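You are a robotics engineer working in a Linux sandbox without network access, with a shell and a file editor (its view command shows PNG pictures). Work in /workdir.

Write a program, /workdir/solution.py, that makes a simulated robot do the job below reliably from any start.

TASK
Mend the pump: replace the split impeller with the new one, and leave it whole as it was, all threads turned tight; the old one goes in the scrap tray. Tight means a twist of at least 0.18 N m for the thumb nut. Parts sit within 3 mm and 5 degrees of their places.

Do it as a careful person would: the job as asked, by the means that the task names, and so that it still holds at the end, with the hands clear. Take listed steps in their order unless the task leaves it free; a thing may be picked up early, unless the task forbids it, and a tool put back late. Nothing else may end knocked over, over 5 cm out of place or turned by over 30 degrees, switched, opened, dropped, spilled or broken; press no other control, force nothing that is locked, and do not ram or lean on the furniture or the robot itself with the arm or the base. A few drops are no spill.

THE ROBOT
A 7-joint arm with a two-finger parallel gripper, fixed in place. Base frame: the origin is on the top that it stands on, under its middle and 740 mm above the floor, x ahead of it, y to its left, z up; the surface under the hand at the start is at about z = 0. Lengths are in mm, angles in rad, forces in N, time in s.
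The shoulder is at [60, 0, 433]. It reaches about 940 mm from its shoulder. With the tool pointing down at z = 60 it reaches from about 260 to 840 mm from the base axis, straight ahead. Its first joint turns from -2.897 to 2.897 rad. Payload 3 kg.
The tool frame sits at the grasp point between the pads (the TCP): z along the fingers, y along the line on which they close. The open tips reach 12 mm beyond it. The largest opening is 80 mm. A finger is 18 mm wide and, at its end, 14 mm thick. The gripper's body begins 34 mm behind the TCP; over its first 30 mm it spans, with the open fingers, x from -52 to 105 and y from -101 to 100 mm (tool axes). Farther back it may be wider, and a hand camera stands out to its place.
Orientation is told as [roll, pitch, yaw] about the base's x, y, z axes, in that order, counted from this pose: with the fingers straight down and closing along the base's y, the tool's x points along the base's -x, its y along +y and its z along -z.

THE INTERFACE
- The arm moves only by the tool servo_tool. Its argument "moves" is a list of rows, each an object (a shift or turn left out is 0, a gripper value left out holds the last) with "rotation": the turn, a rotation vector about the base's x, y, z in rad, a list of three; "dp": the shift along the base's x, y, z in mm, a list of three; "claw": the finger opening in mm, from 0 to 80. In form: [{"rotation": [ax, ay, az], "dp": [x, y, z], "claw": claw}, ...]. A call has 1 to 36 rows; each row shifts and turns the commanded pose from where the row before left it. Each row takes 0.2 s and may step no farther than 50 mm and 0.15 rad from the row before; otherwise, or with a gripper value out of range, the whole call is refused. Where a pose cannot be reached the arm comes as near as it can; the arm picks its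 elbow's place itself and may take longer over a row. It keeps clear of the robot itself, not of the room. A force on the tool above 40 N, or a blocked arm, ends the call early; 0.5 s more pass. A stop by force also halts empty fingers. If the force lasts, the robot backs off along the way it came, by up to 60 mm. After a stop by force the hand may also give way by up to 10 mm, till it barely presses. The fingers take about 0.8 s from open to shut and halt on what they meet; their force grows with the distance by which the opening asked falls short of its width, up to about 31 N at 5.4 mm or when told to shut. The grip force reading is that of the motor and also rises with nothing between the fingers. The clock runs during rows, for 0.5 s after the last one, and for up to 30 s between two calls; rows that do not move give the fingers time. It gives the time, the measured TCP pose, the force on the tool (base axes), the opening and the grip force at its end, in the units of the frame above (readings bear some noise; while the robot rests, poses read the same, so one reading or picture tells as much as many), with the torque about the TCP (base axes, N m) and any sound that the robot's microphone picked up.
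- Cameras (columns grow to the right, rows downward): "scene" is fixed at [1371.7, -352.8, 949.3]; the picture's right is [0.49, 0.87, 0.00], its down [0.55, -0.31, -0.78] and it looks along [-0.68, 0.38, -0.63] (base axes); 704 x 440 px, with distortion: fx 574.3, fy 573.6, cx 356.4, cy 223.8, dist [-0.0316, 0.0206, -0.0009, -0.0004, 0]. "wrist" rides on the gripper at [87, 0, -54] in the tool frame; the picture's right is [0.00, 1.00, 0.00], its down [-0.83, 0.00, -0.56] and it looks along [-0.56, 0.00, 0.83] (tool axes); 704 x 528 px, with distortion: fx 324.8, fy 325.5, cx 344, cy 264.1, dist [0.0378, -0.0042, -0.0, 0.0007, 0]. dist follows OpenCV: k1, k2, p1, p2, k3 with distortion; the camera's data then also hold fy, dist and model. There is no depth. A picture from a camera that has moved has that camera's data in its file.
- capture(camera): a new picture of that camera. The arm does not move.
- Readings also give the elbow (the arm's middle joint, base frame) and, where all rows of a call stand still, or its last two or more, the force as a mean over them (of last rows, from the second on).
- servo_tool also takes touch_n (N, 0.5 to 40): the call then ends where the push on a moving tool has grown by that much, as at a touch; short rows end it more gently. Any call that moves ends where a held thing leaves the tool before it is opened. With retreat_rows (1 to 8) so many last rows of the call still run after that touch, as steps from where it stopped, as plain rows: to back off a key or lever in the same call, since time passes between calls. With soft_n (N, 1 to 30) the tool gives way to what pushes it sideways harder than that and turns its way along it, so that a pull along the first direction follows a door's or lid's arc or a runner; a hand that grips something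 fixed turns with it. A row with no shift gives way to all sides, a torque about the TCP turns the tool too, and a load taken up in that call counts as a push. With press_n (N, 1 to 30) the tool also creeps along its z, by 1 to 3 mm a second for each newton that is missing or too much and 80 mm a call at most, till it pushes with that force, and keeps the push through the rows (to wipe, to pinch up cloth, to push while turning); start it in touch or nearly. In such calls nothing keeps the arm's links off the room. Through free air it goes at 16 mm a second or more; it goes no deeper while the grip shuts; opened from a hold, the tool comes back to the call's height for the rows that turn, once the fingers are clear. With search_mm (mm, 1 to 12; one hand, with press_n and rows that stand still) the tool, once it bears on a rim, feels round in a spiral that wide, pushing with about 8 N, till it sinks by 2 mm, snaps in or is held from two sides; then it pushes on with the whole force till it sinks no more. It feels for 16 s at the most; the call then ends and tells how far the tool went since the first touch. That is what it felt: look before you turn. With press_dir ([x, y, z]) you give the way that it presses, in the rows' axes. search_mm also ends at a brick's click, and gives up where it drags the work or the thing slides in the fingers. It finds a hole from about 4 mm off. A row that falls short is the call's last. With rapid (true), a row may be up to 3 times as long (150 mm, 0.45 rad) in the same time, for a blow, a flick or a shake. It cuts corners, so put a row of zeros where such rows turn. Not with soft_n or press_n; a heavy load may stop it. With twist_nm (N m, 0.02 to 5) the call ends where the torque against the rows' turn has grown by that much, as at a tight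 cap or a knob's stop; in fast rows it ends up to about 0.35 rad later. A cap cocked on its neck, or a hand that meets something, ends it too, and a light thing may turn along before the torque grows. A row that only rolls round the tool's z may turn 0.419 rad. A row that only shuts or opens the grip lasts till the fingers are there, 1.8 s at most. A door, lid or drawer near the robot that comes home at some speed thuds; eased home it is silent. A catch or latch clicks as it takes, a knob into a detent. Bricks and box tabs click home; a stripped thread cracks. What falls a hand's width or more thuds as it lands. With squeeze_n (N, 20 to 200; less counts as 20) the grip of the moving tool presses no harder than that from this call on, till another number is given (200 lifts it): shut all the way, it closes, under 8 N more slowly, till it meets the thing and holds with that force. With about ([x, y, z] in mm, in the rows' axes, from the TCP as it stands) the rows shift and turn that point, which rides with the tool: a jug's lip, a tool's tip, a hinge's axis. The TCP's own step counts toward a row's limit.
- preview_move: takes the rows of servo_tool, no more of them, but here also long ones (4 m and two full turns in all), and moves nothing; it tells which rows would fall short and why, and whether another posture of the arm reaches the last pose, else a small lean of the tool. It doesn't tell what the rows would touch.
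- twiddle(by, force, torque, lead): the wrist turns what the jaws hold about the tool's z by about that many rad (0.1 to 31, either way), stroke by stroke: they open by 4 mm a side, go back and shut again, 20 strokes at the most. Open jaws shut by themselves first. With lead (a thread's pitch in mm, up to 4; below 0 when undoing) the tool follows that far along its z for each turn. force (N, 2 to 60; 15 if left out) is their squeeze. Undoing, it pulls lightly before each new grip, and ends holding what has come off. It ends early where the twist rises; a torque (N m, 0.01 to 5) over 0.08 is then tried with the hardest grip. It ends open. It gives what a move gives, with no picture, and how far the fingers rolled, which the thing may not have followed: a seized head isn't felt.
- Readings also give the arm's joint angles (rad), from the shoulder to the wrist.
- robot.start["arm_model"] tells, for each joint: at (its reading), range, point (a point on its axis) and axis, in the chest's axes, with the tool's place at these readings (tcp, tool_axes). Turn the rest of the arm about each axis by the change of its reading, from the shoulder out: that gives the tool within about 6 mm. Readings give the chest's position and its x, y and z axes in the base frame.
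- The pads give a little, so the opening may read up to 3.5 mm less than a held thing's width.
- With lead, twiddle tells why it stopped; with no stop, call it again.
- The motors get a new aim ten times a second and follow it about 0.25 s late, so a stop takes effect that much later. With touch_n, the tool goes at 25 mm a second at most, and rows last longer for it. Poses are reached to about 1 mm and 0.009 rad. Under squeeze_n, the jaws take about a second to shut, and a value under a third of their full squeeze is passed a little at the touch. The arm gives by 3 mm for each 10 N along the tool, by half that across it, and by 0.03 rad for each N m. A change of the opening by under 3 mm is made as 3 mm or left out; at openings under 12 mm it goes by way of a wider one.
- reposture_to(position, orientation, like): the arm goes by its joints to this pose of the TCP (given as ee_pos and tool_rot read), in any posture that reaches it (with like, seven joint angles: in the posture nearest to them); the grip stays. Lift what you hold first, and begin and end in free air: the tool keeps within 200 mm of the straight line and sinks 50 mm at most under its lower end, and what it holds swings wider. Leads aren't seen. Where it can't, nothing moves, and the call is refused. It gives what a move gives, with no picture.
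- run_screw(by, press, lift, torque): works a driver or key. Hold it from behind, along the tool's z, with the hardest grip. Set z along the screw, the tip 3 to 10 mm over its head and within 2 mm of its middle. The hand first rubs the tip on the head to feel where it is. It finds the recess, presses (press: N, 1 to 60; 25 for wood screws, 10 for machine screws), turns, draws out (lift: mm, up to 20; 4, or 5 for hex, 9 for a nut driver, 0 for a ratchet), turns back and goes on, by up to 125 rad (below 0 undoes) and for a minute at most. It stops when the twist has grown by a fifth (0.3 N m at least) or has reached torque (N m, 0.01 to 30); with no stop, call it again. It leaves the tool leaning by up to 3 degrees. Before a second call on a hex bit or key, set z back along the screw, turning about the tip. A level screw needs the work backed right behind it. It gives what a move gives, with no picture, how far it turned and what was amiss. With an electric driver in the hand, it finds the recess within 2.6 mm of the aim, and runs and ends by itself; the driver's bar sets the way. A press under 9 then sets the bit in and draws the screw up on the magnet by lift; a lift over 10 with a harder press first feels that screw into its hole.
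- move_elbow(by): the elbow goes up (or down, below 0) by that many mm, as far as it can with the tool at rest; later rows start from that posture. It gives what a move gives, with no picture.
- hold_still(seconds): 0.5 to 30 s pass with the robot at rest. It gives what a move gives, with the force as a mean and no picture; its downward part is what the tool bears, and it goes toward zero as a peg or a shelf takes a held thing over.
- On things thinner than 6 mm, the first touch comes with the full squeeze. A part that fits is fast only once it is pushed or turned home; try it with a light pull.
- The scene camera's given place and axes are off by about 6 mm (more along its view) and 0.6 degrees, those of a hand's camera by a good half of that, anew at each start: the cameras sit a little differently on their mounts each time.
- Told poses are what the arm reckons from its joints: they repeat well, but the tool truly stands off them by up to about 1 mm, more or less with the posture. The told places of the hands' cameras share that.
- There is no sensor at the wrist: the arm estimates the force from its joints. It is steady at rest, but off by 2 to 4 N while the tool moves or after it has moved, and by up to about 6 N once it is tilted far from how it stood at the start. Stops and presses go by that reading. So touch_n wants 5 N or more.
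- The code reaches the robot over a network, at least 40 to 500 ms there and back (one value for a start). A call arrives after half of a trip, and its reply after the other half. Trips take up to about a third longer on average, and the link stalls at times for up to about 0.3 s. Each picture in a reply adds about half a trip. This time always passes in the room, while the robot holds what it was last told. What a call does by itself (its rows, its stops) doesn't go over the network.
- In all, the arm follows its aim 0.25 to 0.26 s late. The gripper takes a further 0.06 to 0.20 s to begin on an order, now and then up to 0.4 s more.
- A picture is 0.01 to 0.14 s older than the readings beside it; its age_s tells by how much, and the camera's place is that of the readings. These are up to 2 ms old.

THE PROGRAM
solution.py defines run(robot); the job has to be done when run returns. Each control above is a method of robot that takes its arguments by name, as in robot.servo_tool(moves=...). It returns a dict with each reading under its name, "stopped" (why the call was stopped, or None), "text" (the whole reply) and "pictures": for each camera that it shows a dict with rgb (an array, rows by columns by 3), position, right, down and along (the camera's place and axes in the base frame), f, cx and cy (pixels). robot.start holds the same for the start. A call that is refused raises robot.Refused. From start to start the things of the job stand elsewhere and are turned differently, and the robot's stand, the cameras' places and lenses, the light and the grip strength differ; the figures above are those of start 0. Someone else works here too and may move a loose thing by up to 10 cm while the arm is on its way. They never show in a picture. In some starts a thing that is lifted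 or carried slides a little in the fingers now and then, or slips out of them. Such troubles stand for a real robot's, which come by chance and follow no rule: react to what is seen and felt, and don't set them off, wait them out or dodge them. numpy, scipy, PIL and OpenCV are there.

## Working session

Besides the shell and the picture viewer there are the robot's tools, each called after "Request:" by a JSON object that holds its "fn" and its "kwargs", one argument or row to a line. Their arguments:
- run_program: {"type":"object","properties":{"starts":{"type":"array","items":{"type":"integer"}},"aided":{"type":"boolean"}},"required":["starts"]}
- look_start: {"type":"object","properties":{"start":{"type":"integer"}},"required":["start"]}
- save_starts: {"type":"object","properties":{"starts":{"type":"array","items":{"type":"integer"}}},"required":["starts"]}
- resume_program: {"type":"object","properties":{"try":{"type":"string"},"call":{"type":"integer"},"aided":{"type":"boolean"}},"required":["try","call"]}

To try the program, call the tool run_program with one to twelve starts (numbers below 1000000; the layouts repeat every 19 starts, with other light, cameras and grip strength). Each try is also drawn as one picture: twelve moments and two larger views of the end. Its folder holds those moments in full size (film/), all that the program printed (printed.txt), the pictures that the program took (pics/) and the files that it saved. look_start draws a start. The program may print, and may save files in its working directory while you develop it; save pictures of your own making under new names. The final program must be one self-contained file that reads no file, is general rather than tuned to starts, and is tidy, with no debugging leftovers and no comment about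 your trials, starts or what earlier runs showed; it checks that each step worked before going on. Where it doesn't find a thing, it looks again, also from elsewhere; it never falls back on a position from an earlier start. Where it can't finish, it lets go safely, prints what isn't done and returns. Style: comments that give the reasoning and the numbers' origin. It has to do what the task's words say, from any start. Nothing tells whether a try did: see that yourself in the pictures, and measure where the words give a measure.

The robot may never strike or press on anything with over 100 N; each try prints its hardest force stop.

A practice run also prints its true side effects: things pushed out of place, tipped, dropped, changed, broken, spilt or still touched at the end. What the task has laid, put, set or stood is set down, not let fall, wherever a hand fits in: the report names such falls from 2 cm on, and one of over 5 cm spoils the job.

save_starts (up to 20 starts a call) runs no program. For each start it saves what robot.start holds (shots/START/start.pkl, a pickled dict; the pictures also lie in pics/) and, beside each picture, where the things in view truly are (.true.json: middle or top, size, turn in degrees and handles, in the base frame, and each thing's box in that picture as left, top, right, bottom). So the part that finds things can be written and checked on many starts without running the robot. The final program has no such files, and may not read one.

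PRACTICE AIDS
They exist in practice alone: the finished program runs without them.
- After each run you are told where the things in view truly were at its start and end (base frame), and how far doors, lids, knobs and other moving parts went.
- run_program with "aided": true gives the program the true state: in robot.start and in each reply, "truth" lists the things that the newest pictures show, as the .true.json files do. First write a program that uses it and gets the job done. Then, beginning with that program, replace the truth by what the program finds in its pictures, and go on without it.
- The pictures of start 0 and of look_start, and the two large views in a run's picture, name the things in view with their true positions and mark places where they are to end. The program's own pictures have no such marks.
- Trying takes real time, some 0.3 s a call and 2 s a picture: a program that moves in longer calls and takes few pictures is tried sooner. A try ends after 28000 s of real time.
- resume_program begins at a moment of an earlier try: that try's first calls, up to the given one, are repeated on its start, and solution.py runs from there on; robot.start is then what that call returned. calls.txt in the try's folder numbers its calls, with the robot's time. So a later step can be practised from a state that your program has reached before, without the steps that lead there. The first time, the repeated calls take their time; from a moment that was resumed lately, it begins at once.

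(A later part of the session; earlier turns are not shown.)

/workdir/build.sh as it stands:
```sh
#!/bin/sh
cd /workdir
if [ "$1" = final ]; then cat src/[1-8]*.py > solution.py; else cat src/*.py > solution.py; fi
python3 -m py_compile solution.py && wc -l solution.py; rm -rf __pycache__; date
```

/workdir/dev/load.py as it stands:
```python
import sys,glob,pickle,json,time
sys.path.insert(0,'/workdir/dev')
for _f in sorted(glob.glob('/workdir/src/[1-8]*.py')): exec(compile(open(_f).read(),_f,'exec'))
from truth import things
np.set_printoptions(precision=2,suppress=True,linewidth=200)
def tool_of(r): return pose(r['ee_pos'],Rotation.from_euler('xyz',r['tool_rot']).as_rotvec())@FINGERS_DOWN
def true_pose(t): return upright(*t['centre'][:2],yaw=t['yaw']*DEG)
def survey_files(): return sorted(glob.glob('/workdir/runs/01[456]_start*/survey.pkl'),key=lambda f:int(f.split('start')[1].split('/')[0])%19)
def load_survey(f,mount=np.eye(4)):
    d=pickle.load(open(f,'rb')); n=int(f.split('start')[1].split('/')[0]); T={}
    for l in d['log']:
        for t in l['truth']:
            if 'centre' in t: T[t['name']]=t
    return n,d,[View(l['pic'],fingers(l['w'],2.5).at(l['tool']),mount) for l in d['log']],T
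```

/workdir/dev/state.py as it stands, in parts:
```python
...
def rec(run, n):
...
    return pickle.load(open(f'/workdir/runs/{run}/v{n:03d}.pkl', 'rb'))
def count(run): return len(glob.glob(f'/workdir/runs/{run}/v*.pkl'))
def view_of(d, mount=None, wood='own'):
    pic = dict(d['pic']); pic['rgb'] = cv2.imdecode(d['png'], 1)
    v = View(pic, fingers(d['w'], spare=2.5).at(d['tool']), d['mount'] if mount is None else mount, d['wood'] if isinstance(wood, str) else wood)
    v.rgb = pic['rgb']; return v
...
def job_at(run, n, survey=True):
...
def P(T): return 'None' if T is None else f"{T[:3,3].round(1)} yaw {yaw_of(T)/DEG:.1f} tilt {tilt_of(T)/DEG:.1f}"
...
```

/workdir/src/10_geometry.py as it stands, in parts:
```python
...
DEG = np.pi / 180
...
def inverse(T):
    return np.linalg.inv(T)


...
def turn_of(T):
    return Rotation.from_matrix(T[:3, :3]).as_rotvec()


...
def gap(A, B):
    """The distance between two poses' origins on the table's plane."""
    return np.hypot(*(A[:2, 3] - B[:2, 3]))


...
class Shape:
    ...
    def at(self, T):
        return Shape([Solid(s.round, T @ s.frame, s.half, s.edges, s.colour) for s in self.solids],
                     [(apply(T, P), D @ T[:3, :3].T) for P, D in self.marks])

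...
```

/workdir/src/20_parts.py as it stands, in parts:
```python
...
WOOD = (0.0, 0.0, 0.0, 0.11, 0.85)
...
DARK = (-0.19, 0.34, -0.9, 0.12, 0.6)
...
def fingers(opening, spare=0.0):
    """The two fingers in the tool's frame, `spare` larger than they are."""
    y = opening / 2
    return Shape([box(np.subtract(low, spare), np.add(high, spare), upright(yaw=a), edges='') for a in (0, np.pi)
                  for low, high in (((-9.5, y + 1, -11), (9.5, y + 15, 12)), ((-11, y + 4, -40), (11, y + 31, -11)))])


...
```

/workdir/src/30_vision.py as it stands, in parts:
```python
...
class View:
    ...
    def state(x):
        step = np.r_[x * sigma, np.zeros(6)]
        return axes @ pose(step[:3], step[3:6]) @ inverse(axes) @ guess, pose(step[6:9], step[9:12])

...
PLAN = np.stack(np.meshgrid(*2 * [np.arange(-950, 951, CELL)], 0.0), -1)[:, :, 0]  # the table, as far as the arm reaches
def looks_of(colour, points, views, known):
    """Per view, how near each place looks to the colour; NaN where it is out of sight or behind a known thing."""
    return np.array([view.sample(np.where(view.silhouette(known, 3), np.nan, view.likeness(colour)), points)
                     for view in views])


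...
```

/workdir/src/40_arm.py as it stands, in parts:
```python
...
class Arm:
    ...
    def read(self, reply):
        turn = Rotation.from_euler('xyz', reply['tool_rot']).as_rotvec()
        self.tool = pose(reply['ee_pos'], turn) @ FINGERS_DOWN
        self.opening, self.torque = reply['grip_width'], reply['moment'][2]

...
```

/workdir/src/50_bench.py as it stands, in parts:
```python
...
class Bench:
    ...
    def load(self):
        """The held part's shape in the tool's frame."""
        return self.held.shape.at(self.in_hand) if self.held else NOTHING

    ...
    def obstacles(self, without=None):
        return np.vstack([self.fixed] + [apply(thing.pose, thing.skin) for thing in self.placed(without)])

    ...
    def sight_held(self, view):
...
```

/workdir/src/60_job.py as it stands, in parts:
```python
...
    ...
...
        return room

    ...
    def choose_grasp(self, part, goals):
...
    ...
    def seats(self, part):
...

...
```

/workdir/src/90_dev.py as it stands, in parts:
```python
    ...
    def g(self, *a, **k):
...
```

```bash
            part.pose, part.lost = self.pump @ part.seat, False
        newest = views
        for station in self.stations() + [None]:
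            self.bare, self.top = bare_table(views)
            if self.leaflet is None:
                self.leaflet = find_leaflet(views, self.bare, self.top)
            missing = [thing for thing in (self.tray, self.new) if thing.lost and not self.spot(thing, newest)]
            if not missing:
                break
            if station is None:
                raise Trouble(f'the {missing[0].name} was not found')
            newest = self.look_round(*station)
            views = views + newest
        self.fixed = np.vstack([self.fixed, clutter(views, self.known() + STAND), MOTOR.at(self.pump).skin(4)]
                               + ([] if self.leaflet is None else [LEAFLET.at(self.leaflet).skin(7)]))

    def stations(self):
        """Places from which, taken together, the hand sees all of the table that it can reach."""
        return [(620, np.clip(bearing(self.pump)[1] + a, -2.4, 2.4), HIGH) for a in (0, -0.55, 0.55, -1.1, 1.1)]

    def calibrate(self, guesses, views, reaches):
        """Fit the whole pump and the camera's seat together. The seat is said to be off by some 3 mm
        (more along the view) and 0.3 degrees. False if too few of the pump's edges are there."""
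        fits = [fit(WHOLE_PUMP, T, (6, 6, 0.7, 0.002, 0.002, 0.08), views, reaches=reaches,
                    mount_spread=(2, 2, 4, 0.005, 0.005, 0.005)) for T in guesses]
        T, found, mount = max(fits, key=lambda item: item[1])
        if found > 0.55:
            self.pump, self.mount = T, self.mount @ mount
            for view in views:
                view.camera = view.camera @ mount
        return found > 0.55

    # ---- finding things again

    def guesses(self, thing, views, known, fallen):
        """Likely poses of a thing, each with the spread of its fit. What has fallen may lie any way up
        (leaning on an edge, on its side, on its rim and head, on its head), on the pump too."""
        tall = Shape([solid for solid in known.solids if solid.colour not in (BLUE, DARK)])  # all but plate and tray
        standing = outline_guesses(thing, thing.lies(), 0.7, self.top, views, known, tall)
        guesses = [(score, T, (4, 4, 0.7, 0.01, 0.01, 0.15)) for score, T in standing[:6]]
        if not fallen:
            return guesses
        alike = Shape([solid for solid in known.solids if solid.colour in (thing.colour, PALE)])
        over_pump = np.linalg.norm(PLAN - self.pump[:3, 3], axis=2) < 55
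        floors = [(3, 4, self.top, tall), (thing.seat[2, 3], 12, over_pump, alike), (STUD_TIP, 12, over_pump, alike)]
        for floor, spread, area, blind in floors:
            for tilt in (0, 25, 80, 140, 180):
                found = outline_guesses(thing, thing.lies(tilt, floor), spread, area, views, known, blind)
                guesses += [(score, T, (4, 4, spread, 0.15, 0.15, 0.15)) for score, T in found[:3]]
        guesses = sorted(guesses, key=lambda item: -item[0])[:24]
        return guesses + [(0.7, raised(self.pump @ thing.seat @ upright(yaw=spin), lift), (3, 3, 5, 0.1, 0.1, 0.15))
                          for lift in np.arange(0, thing.entry + 1, 6)
                          for spin in (np.arange(3) * 20 * DEG if 0 < thing.period < 2 else [0])]

    def spot(self, thing, views, fallen=False):
        """Search these views for a thing. A guess is rated by its outline, its edges and its colour together."""
        known, merit, best = self.known(thing), 0.0, None
        for score, T, spread in self.guesses(thing, views, known, fallen):
            T, found, _ = fit(thing.shape, T, spread, views, known, (8, 6, 4, 3, 2, 1.5), pose(apply(T, thing.middle)))
            rating = found ** 2 * np.sqrt(score * colour_match(thing.shape.at(T), views, known))
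            if rating > merit:
                merit, best = rating, T
        if merit < 0.15:
            return False
        if thing.pose is not None and thing.period:  # of the poses that look alike, keep the nearest to the last
            off = yaw_of(inverse(thing.pose) @ best)
            best = best @ upright(yaw=wrap(off, thing.period) - off)
        thing.pose, thing.lost = levelled(best) if tilt_of(best) < 3 * DEG else best, False
        return True

    def search(self, thing):
        """Look for a lost thing round the place where it was last, then from higher up, then all over the
        table. Other things near it are looked over as well: one of them may have been moved or hit."""
        near = bearing(thing.pose)
        for station in [(*near, 180), (*near, HIGH)] + self.stations():
            views = self.look_round(*station)
            if self.spot(thing, views, fallen=thing is not self.tray):
                for other in self.placed(thing):
                    if gap(other.pose, self.arm.tool) < 200 and other.pose[2, 3] < 20:
                        self.sight(other, views)
                return
        raise Trouble(f'the {thing.name} cannot be found')

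    def match(self, thing, views, guesses, spread, axes=None):
        """Fit a thing from each guess till one fits well. Returns the best pose, or None."""
        others, best = self.known(thing), (0.0, None)
        for guess in guesses:
            T, found, _ = fit(thing.shape, guess, spread, views, others, (10, 7, 5, 3, 2, 1.5), axes)
            if found > best[0] and colour_match(thing.shape.at(T), views, others) > 0.2:
                best = found, T
            if best[0] > 0.62:
                break
        return best[1] if best[0] > 0.42 else None

    def refit_pump(self, views):
        """The arm's told pose is off by up to 1 mm, and differently in each posture. So the pump is placed
        anew in each near picture, along with what sits on it."""
        riders = [thing for thing in self.placed() if self.is_on_pump(thing)]
        shape = sum((thing.shape.at(inverse(self.pump) @ thing.pose) for thing in riders), MOTOR)
        T, found, _ = fit(shape, self.pump, (1, 1, 0.4, 0.001, 0.001, 0.008), views,
                          self.load().at(self.arm.tool), (5, 4, 3, 2, 1.5))
        if found > 0.4:
            for thing in riders:
                thing.pose = levelled(T) @ inverse(self.pump) @ thing.pose
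            self.pump = levelled(T)

    def sight(self, thing, views):
        """Update the pose of a thing that ought to be in these near views. False if it isn't there."""
        if self.is_on_pump(thing):
            self.refit_pump(views)
            if self.is_home(thing):
                return True
        standing = tilt_of(thing.pose) < 3 * DEG
        spread = (3, 3, 0.2, 1e-3, 1e-3, 0.1) if standing else (3, 3, 0.5, 0.05, 0.05, 0.1)
        guesses = [shifted(thing.pose, (x, y, 0)) for x, y in ((0, 0), (4, 0), (-4, 0), (0, 4), (0, -4))]
        T = self.match(thing, views, guesses, spread, pose(apply(thing.pose, thing.middle)))
        if T is not None:
            thing.pose = levelled(T) if standing else T
        return T is not None or self.spot(thing, views)

    def sight_held(self, view):
        """Update the held part's pose in the hand. It stays midway between the pads, but may have slid along
        them, spun, or swung about the line between them. A swing under 3 degrees is within the fit's error."""
        tool, part = self.arm.tool, self.held
        changes = [((0, 0, 0), 0, 0), ((0, 0, 5), 0, 0), ((4, 0, 0), 0, 0), ((-4, 0, 0), 0, 0), ((0, 0, 10), 0, 0),
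                   *(((0, 0, 2), swing, 0) for swing in (0.17, -0.17, 0.35, -0.35)),
                   *(((0, 0, 2), 0, spin) for spin in (0.2, -0.2, 0.4, -0.4) if part.period)]
        guesses = [tool @ pose(shift, (0, swing, 0)) @ self.in_hand @ upright(yaw=spin) for shift, swing, spin in changes]
        T = self.match(part, [view], guesses, (2, 0.7, 3, 0.002, 0.05, 0.05), tool)
        if T is None:
            raise Trouble(f'the {part.name} cannot be made out in the hand')
        swing = turn_of(inverse(tool) @ T @ inverse(self.in_hand))[1]
        if abs(swing) < 3 * DEG:
            T, _, _ = fit(part.shape, tool @ pose(turn=(0, -swing, 0)) @ inverse(tool) @ T,
                          (0.5, 0.5, 1, 1e-3, 1e-3, 0.02), [view], self.known(part), (4, 3, 2, 1.5), tool)
        self.in_hand = inverse(tool) @ T
E
cat > src/60_job.py <<'E'


# --------------------------------------------------------------------------
# Handling the parts
# --------------------------------------------------------------------------

HOVER = 45.0  # from so high above its grip, the hand sees a whole part ahead of the fingers
CRAMPED = -5.0  # the least clearance() that is taken where there is no better


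class Hands(Bench):
    """Taking, carrying and putting down. Each step raises Trouble if it did not work."""

    def __init__(self, robot):
        super().__init__(robot)
        self.width = 26.0  # of the part that is being handled, where the fingers take it

    # ---- choosing poses

    def room_at(self, tool, width, points):
        """The room for the open hand to go down to this pose; far below zero if the arm can't reach it."""
        room = 12.0 if within_reach(tool) else -100.0
        for up in (0, HOVER / 2):
            if room > CRAMPED:
                room = min(room, clearance(raised(tool, up), width + SPARE, points))
        return room

    def roomiest(self, groups, points, allowed=lambda choice: True):
        """`groups` are lists of (choice, tool pose, width), the most wanted list first. Returns the best choice
        of the first list in which the hand has its room; failing that, the least cramped of all; or None."""
        twist, cramped = twist_of(self.arm.tool), []
        for group in groups:
            rated = [(self.room_at(tool, width, points), choice, tool) for choice, tool, width in group]
            rated = [option for option in rated if option[0] > CRAMPED and allowed(option[1])]
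            for room, choice, tool in sorted(rated, key=lambda o: abs(twist_of(o[2]) - twist) - o[0])[:8]:
                if room > 0 and self.arm.can_reach(tool):
                    return choice
            cramped += [option for option in rated if option[0] <= 0]
        cramped.sort(key=lambda option: -option[0])
        return next((choice for _, choice, tool in cramped[:8] if self.arm.can_reach(tool)), None)

    def choose_grasp(self, part, goals):
        """A straight grasp that also suits one of the poses that the part is to go to, if there is one. Else
        the hand is pitched as little as gets it to the part, which may stand in a corner or have fallen over."""
        points, tilt = self.obstacles(part), tilt_of(part.pose)

        def lists():
            for wanted in (4, 0):
                yield [grasp for grasp in part.grasps()
                       if any(self.room_at(goal @ grasp.pose, grasp.width, points) > wanted for goal in goals)]
            yield part.grasps()
            for pitch in np.arange(0, 181, 5) * DEG:
                if abs(pitch - tilt) < 55 * DEG:
                    yield part.grasps(pitch, range(-15, 15, 5), (0, 3, 6) if tilt > 45 * DEG else (0,))

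        groups = ([(grasp, part.pose @ grasp.pose, grasp.width) for grasp in grasps] for grasps in lists())
        grasp = self.roomiest(groups, points, part.allows)
        if grasp is None:
            raise Trouble(f'there is no room to take the {part.name}')
        return grasp

    def choose_goal(self, lists):
        """Of these lists of poses for the held part, the pose that suits the hand best, or None."""
        groups = ([(goal, goal @ inverse(self.in_hand), self.width) for goal in goals] for goals in lists)
        return self.roomiest(groups, self.obstacles())

    def choose_place(self, part, places):
        """A pose for the held part on one of these places: upright if the hand can manage, else as nearly so as
        it can. Let go like that, the part either rocks onto its foot or falls over and is easier to right."""
        def tilted(angle):
            return inverse(self.in_hand) @ pose(turn=(0, angle, 0)) @ self.in_hand

        goal = self.choose_goal([part.rested(upright(yaw=yaw * DEG) @ tilted(side * DEG), place)
                                 for yaw in range(0, 360, 20) for side in {angle, -angle}]
                                for angle in range(0, 130, 5) for place in places)
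        if goal is None:
            raise Trouble(f'there is no room to put the {part.name} down')
        return goal

    def free_spots(self):
        """Places to set a part aside, best first: near the pump, in easy reach, well clear of all
        else, and so far from the table's edge and the leaflet that the hand can turn freely there."""
        taken = ~self.bare
        for thing in self.placed():
            cells = np.rint((apply(thing.pose, thing.skin)[:, 1::-1] - PLAN[0, 0, :2]) / CELL).astype(int)
            taken[tuple(cells.clip(0, len(PLAN) - 1).T)] = True
        room = ndimage.distance_transform_edt(~taken) * CELL
        inside = ndimage.distance_transform_edt(self.top) * CELL
        radius = np.linalg.norm(PLAN[..., :2] - SHOULDER[:2], axis=2)
        cost = (np.linalg.norm(PLAN - self.pump[:3, 3], axis=2) + 6 * np.maximum(85 - room, 0)
                + 2 * np.maximum(150 - inside, 0) + 2 * np.maximum(radius - 620, 0))
        if self.leaflet is not None:
            cost += 2 * np.maximum(150 - LEAFLET.at(self.leaflet).distance(PLAN), 0)
        cost[(room < 60) | (radius < 330) | (radius > 720)] = np.inf  # the chamber's ears reach 49 mm out
        spots = []
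        while len(spots) < 5 and np.isfinite(cost.min()):
            spots.append(PLAN[np.unravel_index(cost.argmin(), cost.shape)])
            cost[np.linalg.norm(PLAN - spots[-1], axis=2) < 70] = np.inf
        return spots

    # ---- taking

    def holds(self):
        """The pads give, so the opening reads up to 3.5 mm less than the part is wide."""
        return -4.5 < self.arm.opening - self.width < 2.5

    def check_grip(self, part):
        if not self.holds():
            raise Trouble(f'the {part.name} is not between the fingers')

    def reach(self, part, choose):
        """Bring the open fingers round the part, in the grasp that choose() gives. The part is looked at from
        above and again between the fingers, because someone may have moved it meanwhile."""
        arm = self.arm
        for _ in range(4):
            before, (grasp, self.width) = part.pose, choose()
            arm.grip(self.width + SPARE)
            self.travel(raised(part.pose @ grasp, HOVER))
            if not self.sight(part, [self.look()]):
                break
            if gap(before, part.pose) > 6:
                continue
            arm.trim(raised(part.pose @ grasp, HOVER - 15))
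            before = part.pose
            if arm.feel(part.pose @ grasp, stride=4) > 3 or not self.sight(part, [self.look()]) or gap(before, part.pose) > 4:
                break
            return arm.trim(part.pose @ grasp)
        raise Trouble(f'the fingers did not get round the {part.name}')

    def pick(self, part, goals):
        """Take a part and lift it, feeling for a snag till it is off its studs or shaft."""
        arm = self.arm
        self.reach(part, lambda: self.choose_grasp(part, goals))
        arm.grip(0)
        self.check_grip(part)
        rise = max(part.entry + 6 - self.off_seat(part)[2, 3], 10) if self.is_on_pump(part) else 10
        self.held, self.in_hand = part, inverse(arm.tool) @ part.pose
        if arm.feel(raised(arm.tool, rise), stride=4, touch=16) > 4 and self.holds():
            self.let_go(part)
            raise Trouble(f'the {part.name} does not come up')
        self.check_grip(part)

    # ---- putting down

    def carry(self, part, goal, above):
        """Bring the held part over the goal, and see how it now sits in the hand."""
        self.travel(raised(goal, above) @ inverse(self.in_hand))
        self.check_grip(part)
        view = self.look()
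        self.sight_held(view)
        return view

    def let_go(self, part):
        """Take the push off the part, open, rise, and look at it."""
        arm = self.arm
        part.pose, self.held = arm.tool @ self.in_hand, None
        arm.run([{'dp': [0, 0, 1.0]}, {'claw': self.width + SPARE}])
        arm.follow([raised(arm.tool, HOVER)])
        return [self.look()]

    def set_down(self, part, place):
        """Lower the held part onto the place below it, 1.5 mm farther than it should take, so that it can't drop."""
        arm, goal = self.arm, self.choose_place(part, [place])
        tool = goal @ inverse(self.in_hand)
        arm.follow(between(arm.tool, raised(tool, arm.tool[2, 3] - tool[2, 3]))[1:], [raised(tool, 14)], stride=20)
        arm.feel(raised(tool, -1.5))
        self.check_grip(part)
        views = self.let_go(part)
        if tilt_of(goal) < 20 * DEG:
            part.pose = part.rested(levelled(goal), place)
        if not self.sight(part, views):
            raise Trouble(f'the {part.name} is not where it was put')
        return views

    def place_under(self, part, goal):
        return np.r_[apply(goal, part.middle)[:2], apply(goal, part.corners)[:, 2].min()]

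    def is_clear(self, place, radius, colour, view):
        """Whether the floor round a place shows nothing but its own colour, but for specks of 200 mm^2 in all."""
        cells = PLAN[np.linalg.norm(PLAN[..., :2] - place[:2], axis=2) < radius] + (0, 0, place[2])
        return (looks_of(colour, cells, [view], self.load().at(self.arm.tool)) < 0.1).sum() * CELL ** 2 < 200

    def park(self, part):
        """Set the held part down on a free spot, having seen that nothing has been moved onto it."""
        for _ in range(4):
            goal = self.choose_place(part, self.free_spots())
            place = self.place_under(part, goal)
            if self.is_clear(place, 50, WOOD, self.carry(part, goal, 70)):
                return self.set_down(part, place)
            self.bare[np.linalg.norm(PLAN - place, axis=2) < 50] = False
        raise Trouble(f'there is no free place for the {part.name}')

    def scrap(self, part):
        """Set the held part down in the tray, as near to its middle as the arm reaches."""
        tray = self.tray
        for _ in range(4):
            if tray.lost:
                self.search(tray)
            before = tray.pose
            # These keep an impeller 10 mm off the tray's walls.
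            places = [(x, y, TRAY_FLOOR) for x in (0, -15, 15, -30, 30) for y in (0, -15, 15)]
            goal = self.choose_place(part, apply(before, sorted(places, key=np.linalg.norm)))
            view, place = self.carry(part, goal, 70), self.place_under(part, goal)
            tray.lost = not self.sight(tray, [view]) or not self.is_clear(place, 25, DARK, view)
            if not tray.lost and gap(before, tray.pose) < 6:
                if not (self.sight(tray, self.set_down(part, place)) and self.is_in_tray(part)):
                    tray.lost = True
                    raise Trouble(f'the {part.name} is not in the tray')
                return
        raise Trouble('the tray is not where it was seen')

    # ---- fitting

    def seats(self, part):
        """Where a part may sit. An impeller has six like ways; all else goes back just as it was."""
        return [self.pump @ part.seat @ upright(yaw=k * part.period) for k in range(6 if part is self.new else 1)]

    def offer(self, part, seat):
        """Line the held part up just over its studs or shaft; `seat` is in the pump's frame. Part and
        pump are seen in one picture, so what is wrong with the camera's place drops out."""
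        arm = self.arm
        view = self.carry(part, self.pump @ seat, part.entry + 12)
        for _ in range(4):
            self.refit_pump([view])
            goal = raised(self.pump @ seat, part.entry + 4) @ inverse(self.in_hand)
            if lean_of(goal) > 6 * DEG:
                raise Trouble(f'the {part.name} has swung in the fingers')
            far = gap(goal, arm.tool) > 1.5 or np.linalg.norm(turn_of(goal @ inverse(arm.tool))) > 0.025
            arm.trim(goal)
            if not far:
                break
            view = self.look()
            self.sight_held(view)

    def check_home(self, part, seat, views):
        """See that a part which has been let go sits on its seat."""
        part.pose = self.pump @ seat
        self.refit_pump(views)
        guesses = [raised(self.pump @ seat, lift) for lift in (0, 4, 8)]
        T = self.match(part, views, guesses, (0.3, 0.3, 2, 0.005, 0.005, 0.05))
        if T is not None:
            part.pose = T
        if T is None or not self.is_home(part):
            raise Trouble(f'the {part.name} is not on its seat')

    def seat(self, part, seat):
        """Lower the held part over its studs or shaft. If it catches, lift it and line it up anew."""
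        arm = self.arm
        for _ in range(3):
            self.offer(part, seat)
            short = arm.feel(raised(self.pump @ seat, -1.5) @ inverse(self.in_hand), touch=14)
            self.check_grip(part)
            if short < 4.5:
                return self.check_home(part, seat, self.let_go(part))
            arm.feel(raised(self.pump @ seat, part.entry + 7) @ inverse(self.in_hand), stride=4, touch=16)
        raise Trouble(f'the {part.name} does not go home')

    # ---- threads

    def hand_at_nut(self, nut, lift, twist):
        """The tool on the nut's stud, with the nut `lift` above its seat."""
        seat = self.pump @ nut.seat
        return tool_at(*bearing(seat), seat[2, 3] + lift + nut.head[0], twist)

    def swing(self, nut):
        """The two twists between which the hand swings at this nut: half a turn, or less if room is short."""
        points, twists = self.obstacles(nut), TWIST_MIDDLE + np.arange(-11, 12) * 0.2
        rooms = np.array([self.room_at(self.hand_at_nut(nut, 0, twist), nut.head[1], points) for twist in twists])
        for steps in (16, 12, 8, 5):
            k = max(range(len(twists) - steps),
                    key=lambda k: rooms[k:k + steps + 1].min() - 0.1 * abs(twists[k] + 0.1 * steps - TWIST_MIDDLE))
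            if rooms[k:k + steps + 1].min() > CRAMPED:
                return twists[k], twists[k + steps]
        raise Trouble('there is no room to turn the thumb nut')

    def stroke(self, nut, lift, start, end):
        """Open, swing to `start`, take hold and turn to `end`, following the thread. Returns the thread's travel."""
        arm, travel = self.arm, (end - start) * PITCH / (2 * np.pi)
        twist = twist_of(arm.tool)
        if abs(start - twist) > 0.1:
            centred = rows_along([arm.tool, self.hand_at_nut(nut, lift, twist)])
            arm.roll(start - twist, first=[{'claw': self.width + SPARE}] + centred)
        arm.roll(end - start, travel, rows_along([arm.tool, self.hand_at_nut(nut, lift, start)]) + [{'claw': 0}])
        self.check_grip(nut)
        return travel

    def unscrew(self, nut):
        """Turn the nut off its stud and lift it. A light pull shows whether it is free."""
        arm, (start, end) = self.arm, self.swing(nut)
        lift = max(self.off_seat(nut)[2, 3], 0)
        self.reach(nut, lambda: Grasp(inverse(nut.pose) @ self.hand_at_nut(nut, lift, start), nut.head[1]))
        while lift < 3 * THREAD:
            lift += self.stroke(nut, min(lift, THREAD), start, end)
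            nut.pose = raised(self.pump @ nut.seat, min(lift, THREAD))
            if lift > THREAD + 0.2 * PITCH:
                in_hand = inverse(arm.tool) @ nut.pose
                if arm.feel(raised(arm.tool, 6), stride=2) < 2:
                    self.held, self.in_hand = nut, in_hand
                    arm.feel(raised(arm.tool, 8), stride=4, touch=16)
                    return self.check_grip(nut)
        raise Trouble('the thumb nut does not come off')

    def twist_taken(self):
        """Turn the gripped nut on by 0.3 rad, and tell with what torque. One reading scatters by 0.1 N m,
        so six are taken. (A stop by twist_nm would let the hand spring back and undo the nut a little.)"""
        torques = []
        for _ in range(6):
            self.arm.roll(-0.05)
            torques.append(self.arm.torque)
        return np.mean(torques)

    def screw_on(self, nut):
        """Start the held nut on its stud under a light push, run it down, and tighten it."""
        arm, (end, start) = self.arm, self.swing(nut)
        yaw = yaw_of(inverse(self.pump @ nut.seat) @ self.hand_at_nut(nut, 0, start) @ self.in_hand)
        seat = nut.seat @ upright(yaw=yaw)
        self.offer(nut, seat)
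        arm.feel(raised(self.pump @ seat, THREAD - 2) @ inverse(self.in_hand), stride=2)
        self.check_grip(nut)
        axis = apply(arm.tool @ self.in_hand, (0, 0, nut.head[0])) - arm.tool[:3, 3]
        arm.roll(end - twist_of(arm.tool), step=0.14, press_n=7, about=list(axis))
        self.check_grip(nut)
        nut.pose, self.held, lift = arm.tool @ self.in_hand, None, THREAD
        # The pads slip on the knob at about 0.4 N m, which keeps the thread from harm. 0.27 N m
        # is the 0.18 asked for, plus twice the error of twist_taken().
        while lift > PITCH or self.twist_taken() < 0.27:
            if lift < -4 * PITCH:
                raise Trouble('the thumb nut does not get tight')
            lift += self.stroke(nut, max(lift, 0), start, end + 0.3)
        arm.grip(self.width + SPARE)
        arm.follow([raised(arm.tool, HOVER)])
        self.check_home(nut, seat, [self.look()])


# --------------------------------------------------------------------------
# The job
# --------------------------------------------------------------------------

class Job(Hands):
    """Each step starts from how things stand, so after a mishap it can simply be tried again."""

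    def take(self, part, goals=()):
        if self.held is part:
            return
        off = self.off_seat(part)
        if part in self.nuts and np.hypot(*off[:2, 3]) < 3 and abs(off[2, 3]) < THREAD + 1:
            self.unscrew(part)
        else:
            self.pick(part, goals)

    def take_off(self, part):
        if self.held is part or self.is_on_pump(part):
            self.take(part)
            self.park(part)

    def throw_out(self, part):
        """One that has slipped and fallen into the tray stays there."""
        if self.held is part or not self.is_in_tray(part):
            self.take(part)
            self.scrap(part)

    def put_on(self, part):
        """A part that could only be had with the hand pitched is first set down where there is room to take it straight."""
        if self.held is not part and part not in self.nuts and self.is_home(part):
            return
        for _ in range(4):
            self.take(part, [] if part in self.nuts else self.seats(part))
            if lean_of(self.in_hand) < 5 * DEG:
                if part in self.nuts:
                    return self.screw_on(part)
                goal = self.choose_goal([self.seats(part)])
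                if goal is not None:
                    return self.seat(part, inverse(self.pump) @ goal)
            self.park(part)
        raise Trouble(f'the {part.name} cannot be held so that it fits')

    def back_off(self, part):
        """After a mishap: get clear. Unless the part is still in the hand, it has to be looked for."""
        arm = self.arm
        if self.held and not self.holds():
            part.pose, self.held = arm.tool @ self.in_hand, None
        if not self.held:
            part.lost = True
            arm.grip(max(arm.opening, self.width + SPARE))
        arm.feel(raised(arm.tool, np.clip(180 - arm.tool[2, 3], 1, 70)), stride=5, touch=20)

    def persist(self, step, part):
        for tries_left in reversed(range(8)):
            if part.lost:
                self.search(part)
            try:
                return step(part)
            except Trouble:
                self.back_off(part)
                if not tries_left:
                    raise

    def inspect(self):
        """A last look at the pump and into the tray."""
        views = self.look_round(*bearing(self.pump), 215)
        for part in [self.chamber, self.cover] + self.nuts:
            self.check_home(part, part.seat, views)

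    def leave(self):
        """Put down what is still held, and take the hand well clear."""
        try:
            if self.held:
                self.park(self.held)
        finally:
            self.arm.run(rows_along([self.arm.tool, raised(self.arm.tool, max(300 - self.arm.tool[2, 3], 0))]))

    def mend(self):
        """The steps of the leaflet, in its order."""
        steps = ([('find the pump, the new impeller and the tray', self.survey)]
                 + [(f'take off the {part.name}', self.persist, self.take_off, part)
                    for part in self.nuts + [self.cover, self.chamber]]
                 + [('put the split impeller in the tray', self.persist, self.throw_out, self.old)]
                 + [(f'fit the {part.name}', self.persist, self.put_on, part)
                    for part in [self.new, self.chamber, self.cover] + self.nuts]
                 + [('see that the pump is whole', self.inspect)])
        for k, (_, step, *arguments) in enumerate(steps):
            try:
                step(*arguments)
            except Trouble as trouble:
                print(f'Stopped, because {trouble}. Not done:', '; '.join(name for name, *_ in steps[k:]))
                return
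        print('The pump is mended.')


def run(robot):
    job = Job(robot)
    job.mend()
    try:
        job.leave()
    except Trouble as trouble:
        print(f'Not done: put down the last part, because {trouble}')
E
python3 - <<'E'
p='/workdir/src/20_parts.py'; s=open(p).read()
s=s.replace("THREAD_TURNS = 6.0  # from a nut's seat to where it comes free","THREAD = 6.0  # a nut comes free of the thread so far above its seat")
open(p,'w').write(s)
p='/workdir/src/90_dev.py'; s=open(p).read()
i=s.index("for _n, _f in list(vars(Job)"); j=s.index("def fit(shape")
s=s[:i]+'''for _n in 'survey search reach pick carry let_go set_down park scrap offer check_home seat unscrew screw_on take_off throw_out put_on back_off inspect leave'.split(): _trace(Job, _n)
for _n in 'stroke match choose_goal choose_grasp swing calibrate twist_taken is_clear'.split(): _trace(Job, _n, True)
_fit = fit
'''+s[j:]
i=s.index("def find(*a"); j=s.index("_look = Bench.look")
s=s[:i]+'''_spot = Bench.spot
def _spot2(self, thing, views, fallen=False):
    _S['finding'] = 1; t = time.process_time(); r = _spot(self, thing, views, fallen); _S['finding'] = 0
    _log(f'SPOT {thing.name} views {len(views)} fallen {fallen} ->', r, _p(thing.pose) if r else '', f'cpu {time.process_time()-t:.1f}',
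         *[f"| T {x['centre']} yaw {x['yaw']} tilt {x.get('tilt')}" for x in _S['truth'] or [] if x['name'] == thing.name and 'centre' in x]); return r
Bench.spot = _spot2
'''+s[j:]
s=s.replace("def _look2(self):\n    v = _look(self)","def _look2(self, *a):\n    v = _look(self, *a)").replace("t.on_pump)","t.lost)")
s=s.replace("if isinstance(a, Thing): return a.name","if isinstance(a, Thing): return a.name\n    if isinstance(a, Grasp): return f'{_p(a.pose)} w {a.width}'")
s=s.replace("if 'ee_pos' not in o: return o","if name == 'preview_move': _log('preview', o['text'][:100].replace('\\n', ' ')); return o")
s=s.replace("_log('!! TROUBLE', e); e.told = 1","_log('!! TROUBLE', e); e.told = 1; print('!', name, str(e)[:75])")
open(p,'w').write(s)
p='/workdir/dev/state.py'; s=open(p).read()
s=s.replace("t.pose, t.on_pump = p, o","t.pose, t.lost = p, (o if d.get('v2', True) and NEW else p is None)").replace("def rec(run, n): return","NEW = False\ndef rec(run, n):\n    global NEW; NEW = int(run[:3]) > 21\n    return").replace("grip_width=80,","grip_width=80, moment=[0, 0, 0],")
open(p,'w').write(s)
E
./build.sh
cat > dev/t11.py <<'E'
exec(open('/workdir/dev/state.py').read())
import sys
from multiprocessing import Pool
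def one(run):
    j = job_at(run, 9); d0 = {}
    for k in range(1, 9):
        for t in rec(run, k)['truth']:
            if 'centre' in t: d0[t['name']] = t
    out = run[4:]
    for thing in (j.tray, j.new):
        thing.lost = True; known = j.known(thing); R = []
        tp = np.array(d0[thing.name]['centre'][:2]) if thing.name in d0 else thing.pose[:2, 3]
        for views in (j.views, j.views[:4], j.views[4:]):
            r = []
            for score, T, spread in j.guesses(thing, views, known, False):
                T, found, _ = fit(thing.shape, T, spread, views, known, (8, 6, 4, 3, 2, 1.5), pose(apply(T, thing.middle)))
                c = colour_match(thing.shape.at(T), views, known); r.append((found ** 2 * np.sqrt(score * c), found, score, c, np.linalg.norm(T[:2, 3] - tp)))
            good = max([x for x in r if x[4] < 6], default=(0,) * 5); bad = max([x for x in r if x[4] > 20], default=(0,) * 5)
            R.append(f'{good[0]:.2f}({good[1]:.2f},{good[2]:.2f},{good[3]:.2f})/{bad[0]:.2f}')
        # with the true one blinded: the best impostor
        thing.pose = upright(*tp); thing.lost = False; known = j.known()
        known = Shape([Solid(s.round, s.frame, s.half, s.edges, None) for s in known.solids]) + Shape([cylinder(thing.radius + 25, 0, 30, upright(*tp))]); imp = 0
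        for views in [j.views, j.views[:4], j.views[4:]] + [[v] for v in j.views[4:]]:
            for score, T, spread in j.guesses(thing, views, known, False)[:3]:
                T, found, _ = fit(thing.shape, T, spread, views, known, (8, 6, 4, 3, 2, 1.5), pose(apply(T, thing.middle)))
                imp = max(imp, found ** 2 * np.sqrt(score * colour_match(thing.shape.at(T), views, known)))
        out += f' | {" ".join(R)} imp {imp:.2f}'; set_state(j, rec(run, 9))
    return out
with Pool(4) as p:
    for l in p.map(one, ['018_start0'] + [f'019_start{k}' for k in range(1, 13)]): print(l)
E
nproc; time python3 dev/t11.py
```

```text
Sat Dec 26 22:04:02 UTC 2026
1552 solution.py
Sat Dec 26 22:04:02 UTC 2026
2
start0 | 0.47(0.81,0.79,0.67)/0.00 0.55(0.87,0.77,0.68)/0.00 0.52(0.86,0.72,0.68)/0.00 imp 0.16 | 0.52(0.84,0.91,0.59)/0.02 0.54(0.85,0.90,0.62)/0.03 0.49(0.84,0.92,0.54)/0.01 imp 0.08
start1 | 0.32(0.63,0.85,0.76)/0.00 0.30(0.62,0.81,0.75)/0.00 0.36(0.70,0.73,0.72)/0.00 imp 0.07 | 0.49(0.81,0.92,0.61)/0.02 0.44(0.80,0.78,0.59)/0.02 0.57(0.85,0.92,0.66)/0.02 imp 0.04
start2 | 0.37(0.71,0.86,0.64)/0.00 0.47(0.79,0.89,0.64)/0.00 0.52(0.89,0.66,0.63)/0.16 imp 0.07 | 0.49(0.82,0.90,0.58)/0.02 0.48(0.81,0.90,0.60)/0.03 0.50(0.84,0.89,0.58)/0.03 imp 0.03
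start3 | 0.55(0.87,0.82,0.66)/0.00 0.57(0.89,0.82,0.64)/0.00 0.53(0.85,0.79,0.69)/0.00 imp 0.04 | 0.48(0.82,0.85,0.61)/0.03 0.44(0.80,0.80,0.61)/0.04 0.52(0.85,0.85,0.61)/0.03 imp 0.04
start4 | 0.59(0.94,0.77,0.58)/0.00 0.64(0.93,0.88,0.61)/0.00 0.65(0.97,0.82,0.58)/0.00 imp 0.11 | 0.50(0.84,0.91,0.55)/0.03 0.48(0.83,0.87,0.55)/0.04 0.49(0.84,0.85,0.57)/0.03 imp 0.11
start5 | 0.39(0.77,0.81,0.55)/0.00 0.48(0.86,0.83,0.51)/0.00 0.61(0.98,0.74,0.54)/0.00 imp 0.01 | 0.47(0.81,0.87,0.61)/0.02 0.44(0.77,0.87,0.61)/0.03 0.51(0.84,0.88,0.60)/0.02 imp 0.06
start6 | 0.53(0.85,0.80,0.68)/0.00 0.51(0.84,0.77,0.67)/0.00 0.45(0.82,0.68,0.66)/0.00 imp 0.17 | 0.44(0.82,0.90,0.47)/0.02 0.38(0.76,0.89,0.49)/0.03 0.47(0.86,0.82,0.48)/0.02 imp 0.03
start7 | 0.59(0.93,0.84,0.54)/0.00 0.60(0.93,0.84,0.57)/0.00 0.51(0.96,0.64,0.47)/0.02 imp 0.02 | 0.35(0.72,0.86,0.53)/0.02 0.29(0.66,0.87,0.50)/0.02 0.38(0.74,0.87,0.55)/0.02 imp 0.03
start8 | 0.39(0.72,0.87,0.65)/0.00 0.35(0.72,0.72,0.64)/0.00 0.48(0.81,0.79,0.68)/0.00 imp 0.02 | 0.42(0.75,0.86,0.64)/0.02 0.44(0.78,0.89,0.61)/0.02 0.44(0.76,0.86,0.66)/0.03 imp 0.04
start9 | 0.56(0.88,0.83,0.63)/0.00 0.67(0.97,0.84,0.61)/0.00 0.64(0.95,0.77,0.66)/0.00 imp 0.08 | 0.45(0.80,0.84,0.57)/0.03 0.40(0.77,0.86,0.53)/0.03 0.49(0.82,0.87,0.59)/0.04 imp 0.13
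start10 | 0.42(0.79,0.87,0.52)/0.00 0.43(0.80,0.85,0.54)/0.00 0.38(0.88,0.53,0.46)/0.00 imp 0.16 | 0.48(0.82,0.87,0.59)/0.01 0.50(0.83,0.89,0.59)/0.01 0.46(0.81,0.87,0.58)/0.01 imp 0.04
start11 | 0.38(0.71,0.89,0.65)/0.00 0.42(0.75,0.86,0.66)/0.00 0.55(0.87,0.81,0.66)/0.00 imp 0.16 | 0.44(0.79,0.91,0.55)/0.01 0.44(0.78,0.91,0.55)/0.01 0.47(0.82,0.91,0.54)/0.02 imp 0.03
start12 | 0.52(0.84,0.88,0.62)/0.00 0.54(0.86,0.86,0.63)/0.00 0.53(0.84,0.90,0.63)/0.00 imp 0.18 | 0.52(0.85,0.88,0.60)/0.01 0.53(0.86,0.87,0.59)/0.02 0.51(0.84,0.84,0.61)/0.03 imp 0.03
real	1m36.149s
user	2m57.565s
sys	0m2.295s
```

```bash
cd /workdir && sed -i 's/        if merit < 0.15:/        if merit < 0.2:  # the thing itself rates 0.3 and more, look-alikes less than 0.2/' src/50_bench.py && ./build.sh && cat > dev/t12.py <<'E'
exec(open('/workdir/dev/state.py').read())
import time
# clear-floor test and in-hand fits on saved carry views
rows = []
for run in ['018_start0'] + [f'019_start{k}' for k in range(1, 13)]:
    prev = None; o = ''
    for n in range(9, count(run) + 1):
        d = rec(run, n); first = d['held'] is not None and prev != d['held']; prev = d['held']
        if not first: continue
        j = job_at(run, n, False); v = view_of(d); v.hand = fingers(d['w'], 1.5).at(d['tool']); part = j.held; a = j.in_hand
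        try: j.sight_held(v); D = j.in_hand @ inverse(a); ch = np.r_[(j.in_hand - a)[:3, 3], turn_of(D) / DEG]
        except Trouble: ch = np.full(6, 99.)
        if np.abs(ch).max() > 1.8: o += f' [{part.name[:5]} {ch.round(1)}]'
        if gap(d['tool'], j.pump) > 80 and d['tool'][2, 3] < 100:
            col, r, z = (DARK, 25, 4) if part is j.old else (WOOD, 50, 0); place = np.r_[d['tool'][:2, 3], z]
            cells = PLAN[np.linalg.norm(PLAN[..., :2] - place[:2], axis=2) < r] + (0, 0, z); L = looks_of(col, cells, [v], j.load().at(j.arm.tool))
            o += f' {part.name[:2]}{(L < 0.1).sum()}/{np.isfinite(L).sum()}'
    print(run, o)
for run, n in (('019_start8', 29), ('019_start3', 29), ('019_start7', 30)):
    j = job_at(run, n); j.arm.can_reach = lambda tool: True; t = time.time(); g = j.choose_grasp(j.new, j.seats(j.new)); print(run, P(g.pose), j.room_at(j.new.pose @ g.pose, 14, j.obstacles(j.new)), time.time() - t)
E
python3 dev/t12.py
```

```text
1552 solution.py
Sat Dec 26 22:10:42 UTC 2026
018_start0  th0/298 th0/301 in0/185 pu0/187 [split [ -2.3  -0.4   2.8  -0.   -0.  -17.1]] sp0/79
019_start1  th0/294 in0/185 pu0/159 sp0/80
019_start2  th0/303 th0/303 in0/195 pu0/131 sp0/77
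019_start3  th0/301 th0/300 in0/192 pu0/165 sp0/77
019_start4  th0/304 th0/301 in0/185 pu0/118 sp0/80
019_start5  th0/307 th0/302 in0/199 pu0/125
019_start6  th0/304 th0/305 in0/198 pu0/132 sp0/79
019_start7  th0/296 th0/300 in0/188 pu0/187 sp0/78
019_start8  th0/294 th0/294 in0/184 pu0/178 sp0/80
019_start9  th0/299 th0/296 in0/180 pu0/109 sp0/79
019_start10  th0/300 th0/302 in0/185 pu0/183 sp0/79
019_start11  th0/299 th0/297 in0/190 pu0/119 sp0/69 [thumb [ 1.2 -0.   2.9 -0.   3.4  0.1]]
019_start12  th0/295 th0/298 in0/183 pu0/117 sp0/78 [new i [-2.  -0.8  0.3  0.   0.  -0.3]]
019_start8 [ 0.   0.  28.6] yaw -115.0 tilt 165.0 4.111065192261266 4.190354824066162
019_start3 [ 0.   0.  28.6] yaw -80.0 tilt 165.0 0.6320070601590881 3.9995410442352295
019_start7 [ 0.   0.  29.5] yaw -130.0 tilt 155.0 0.3529648621057504 4.132939577102661
```

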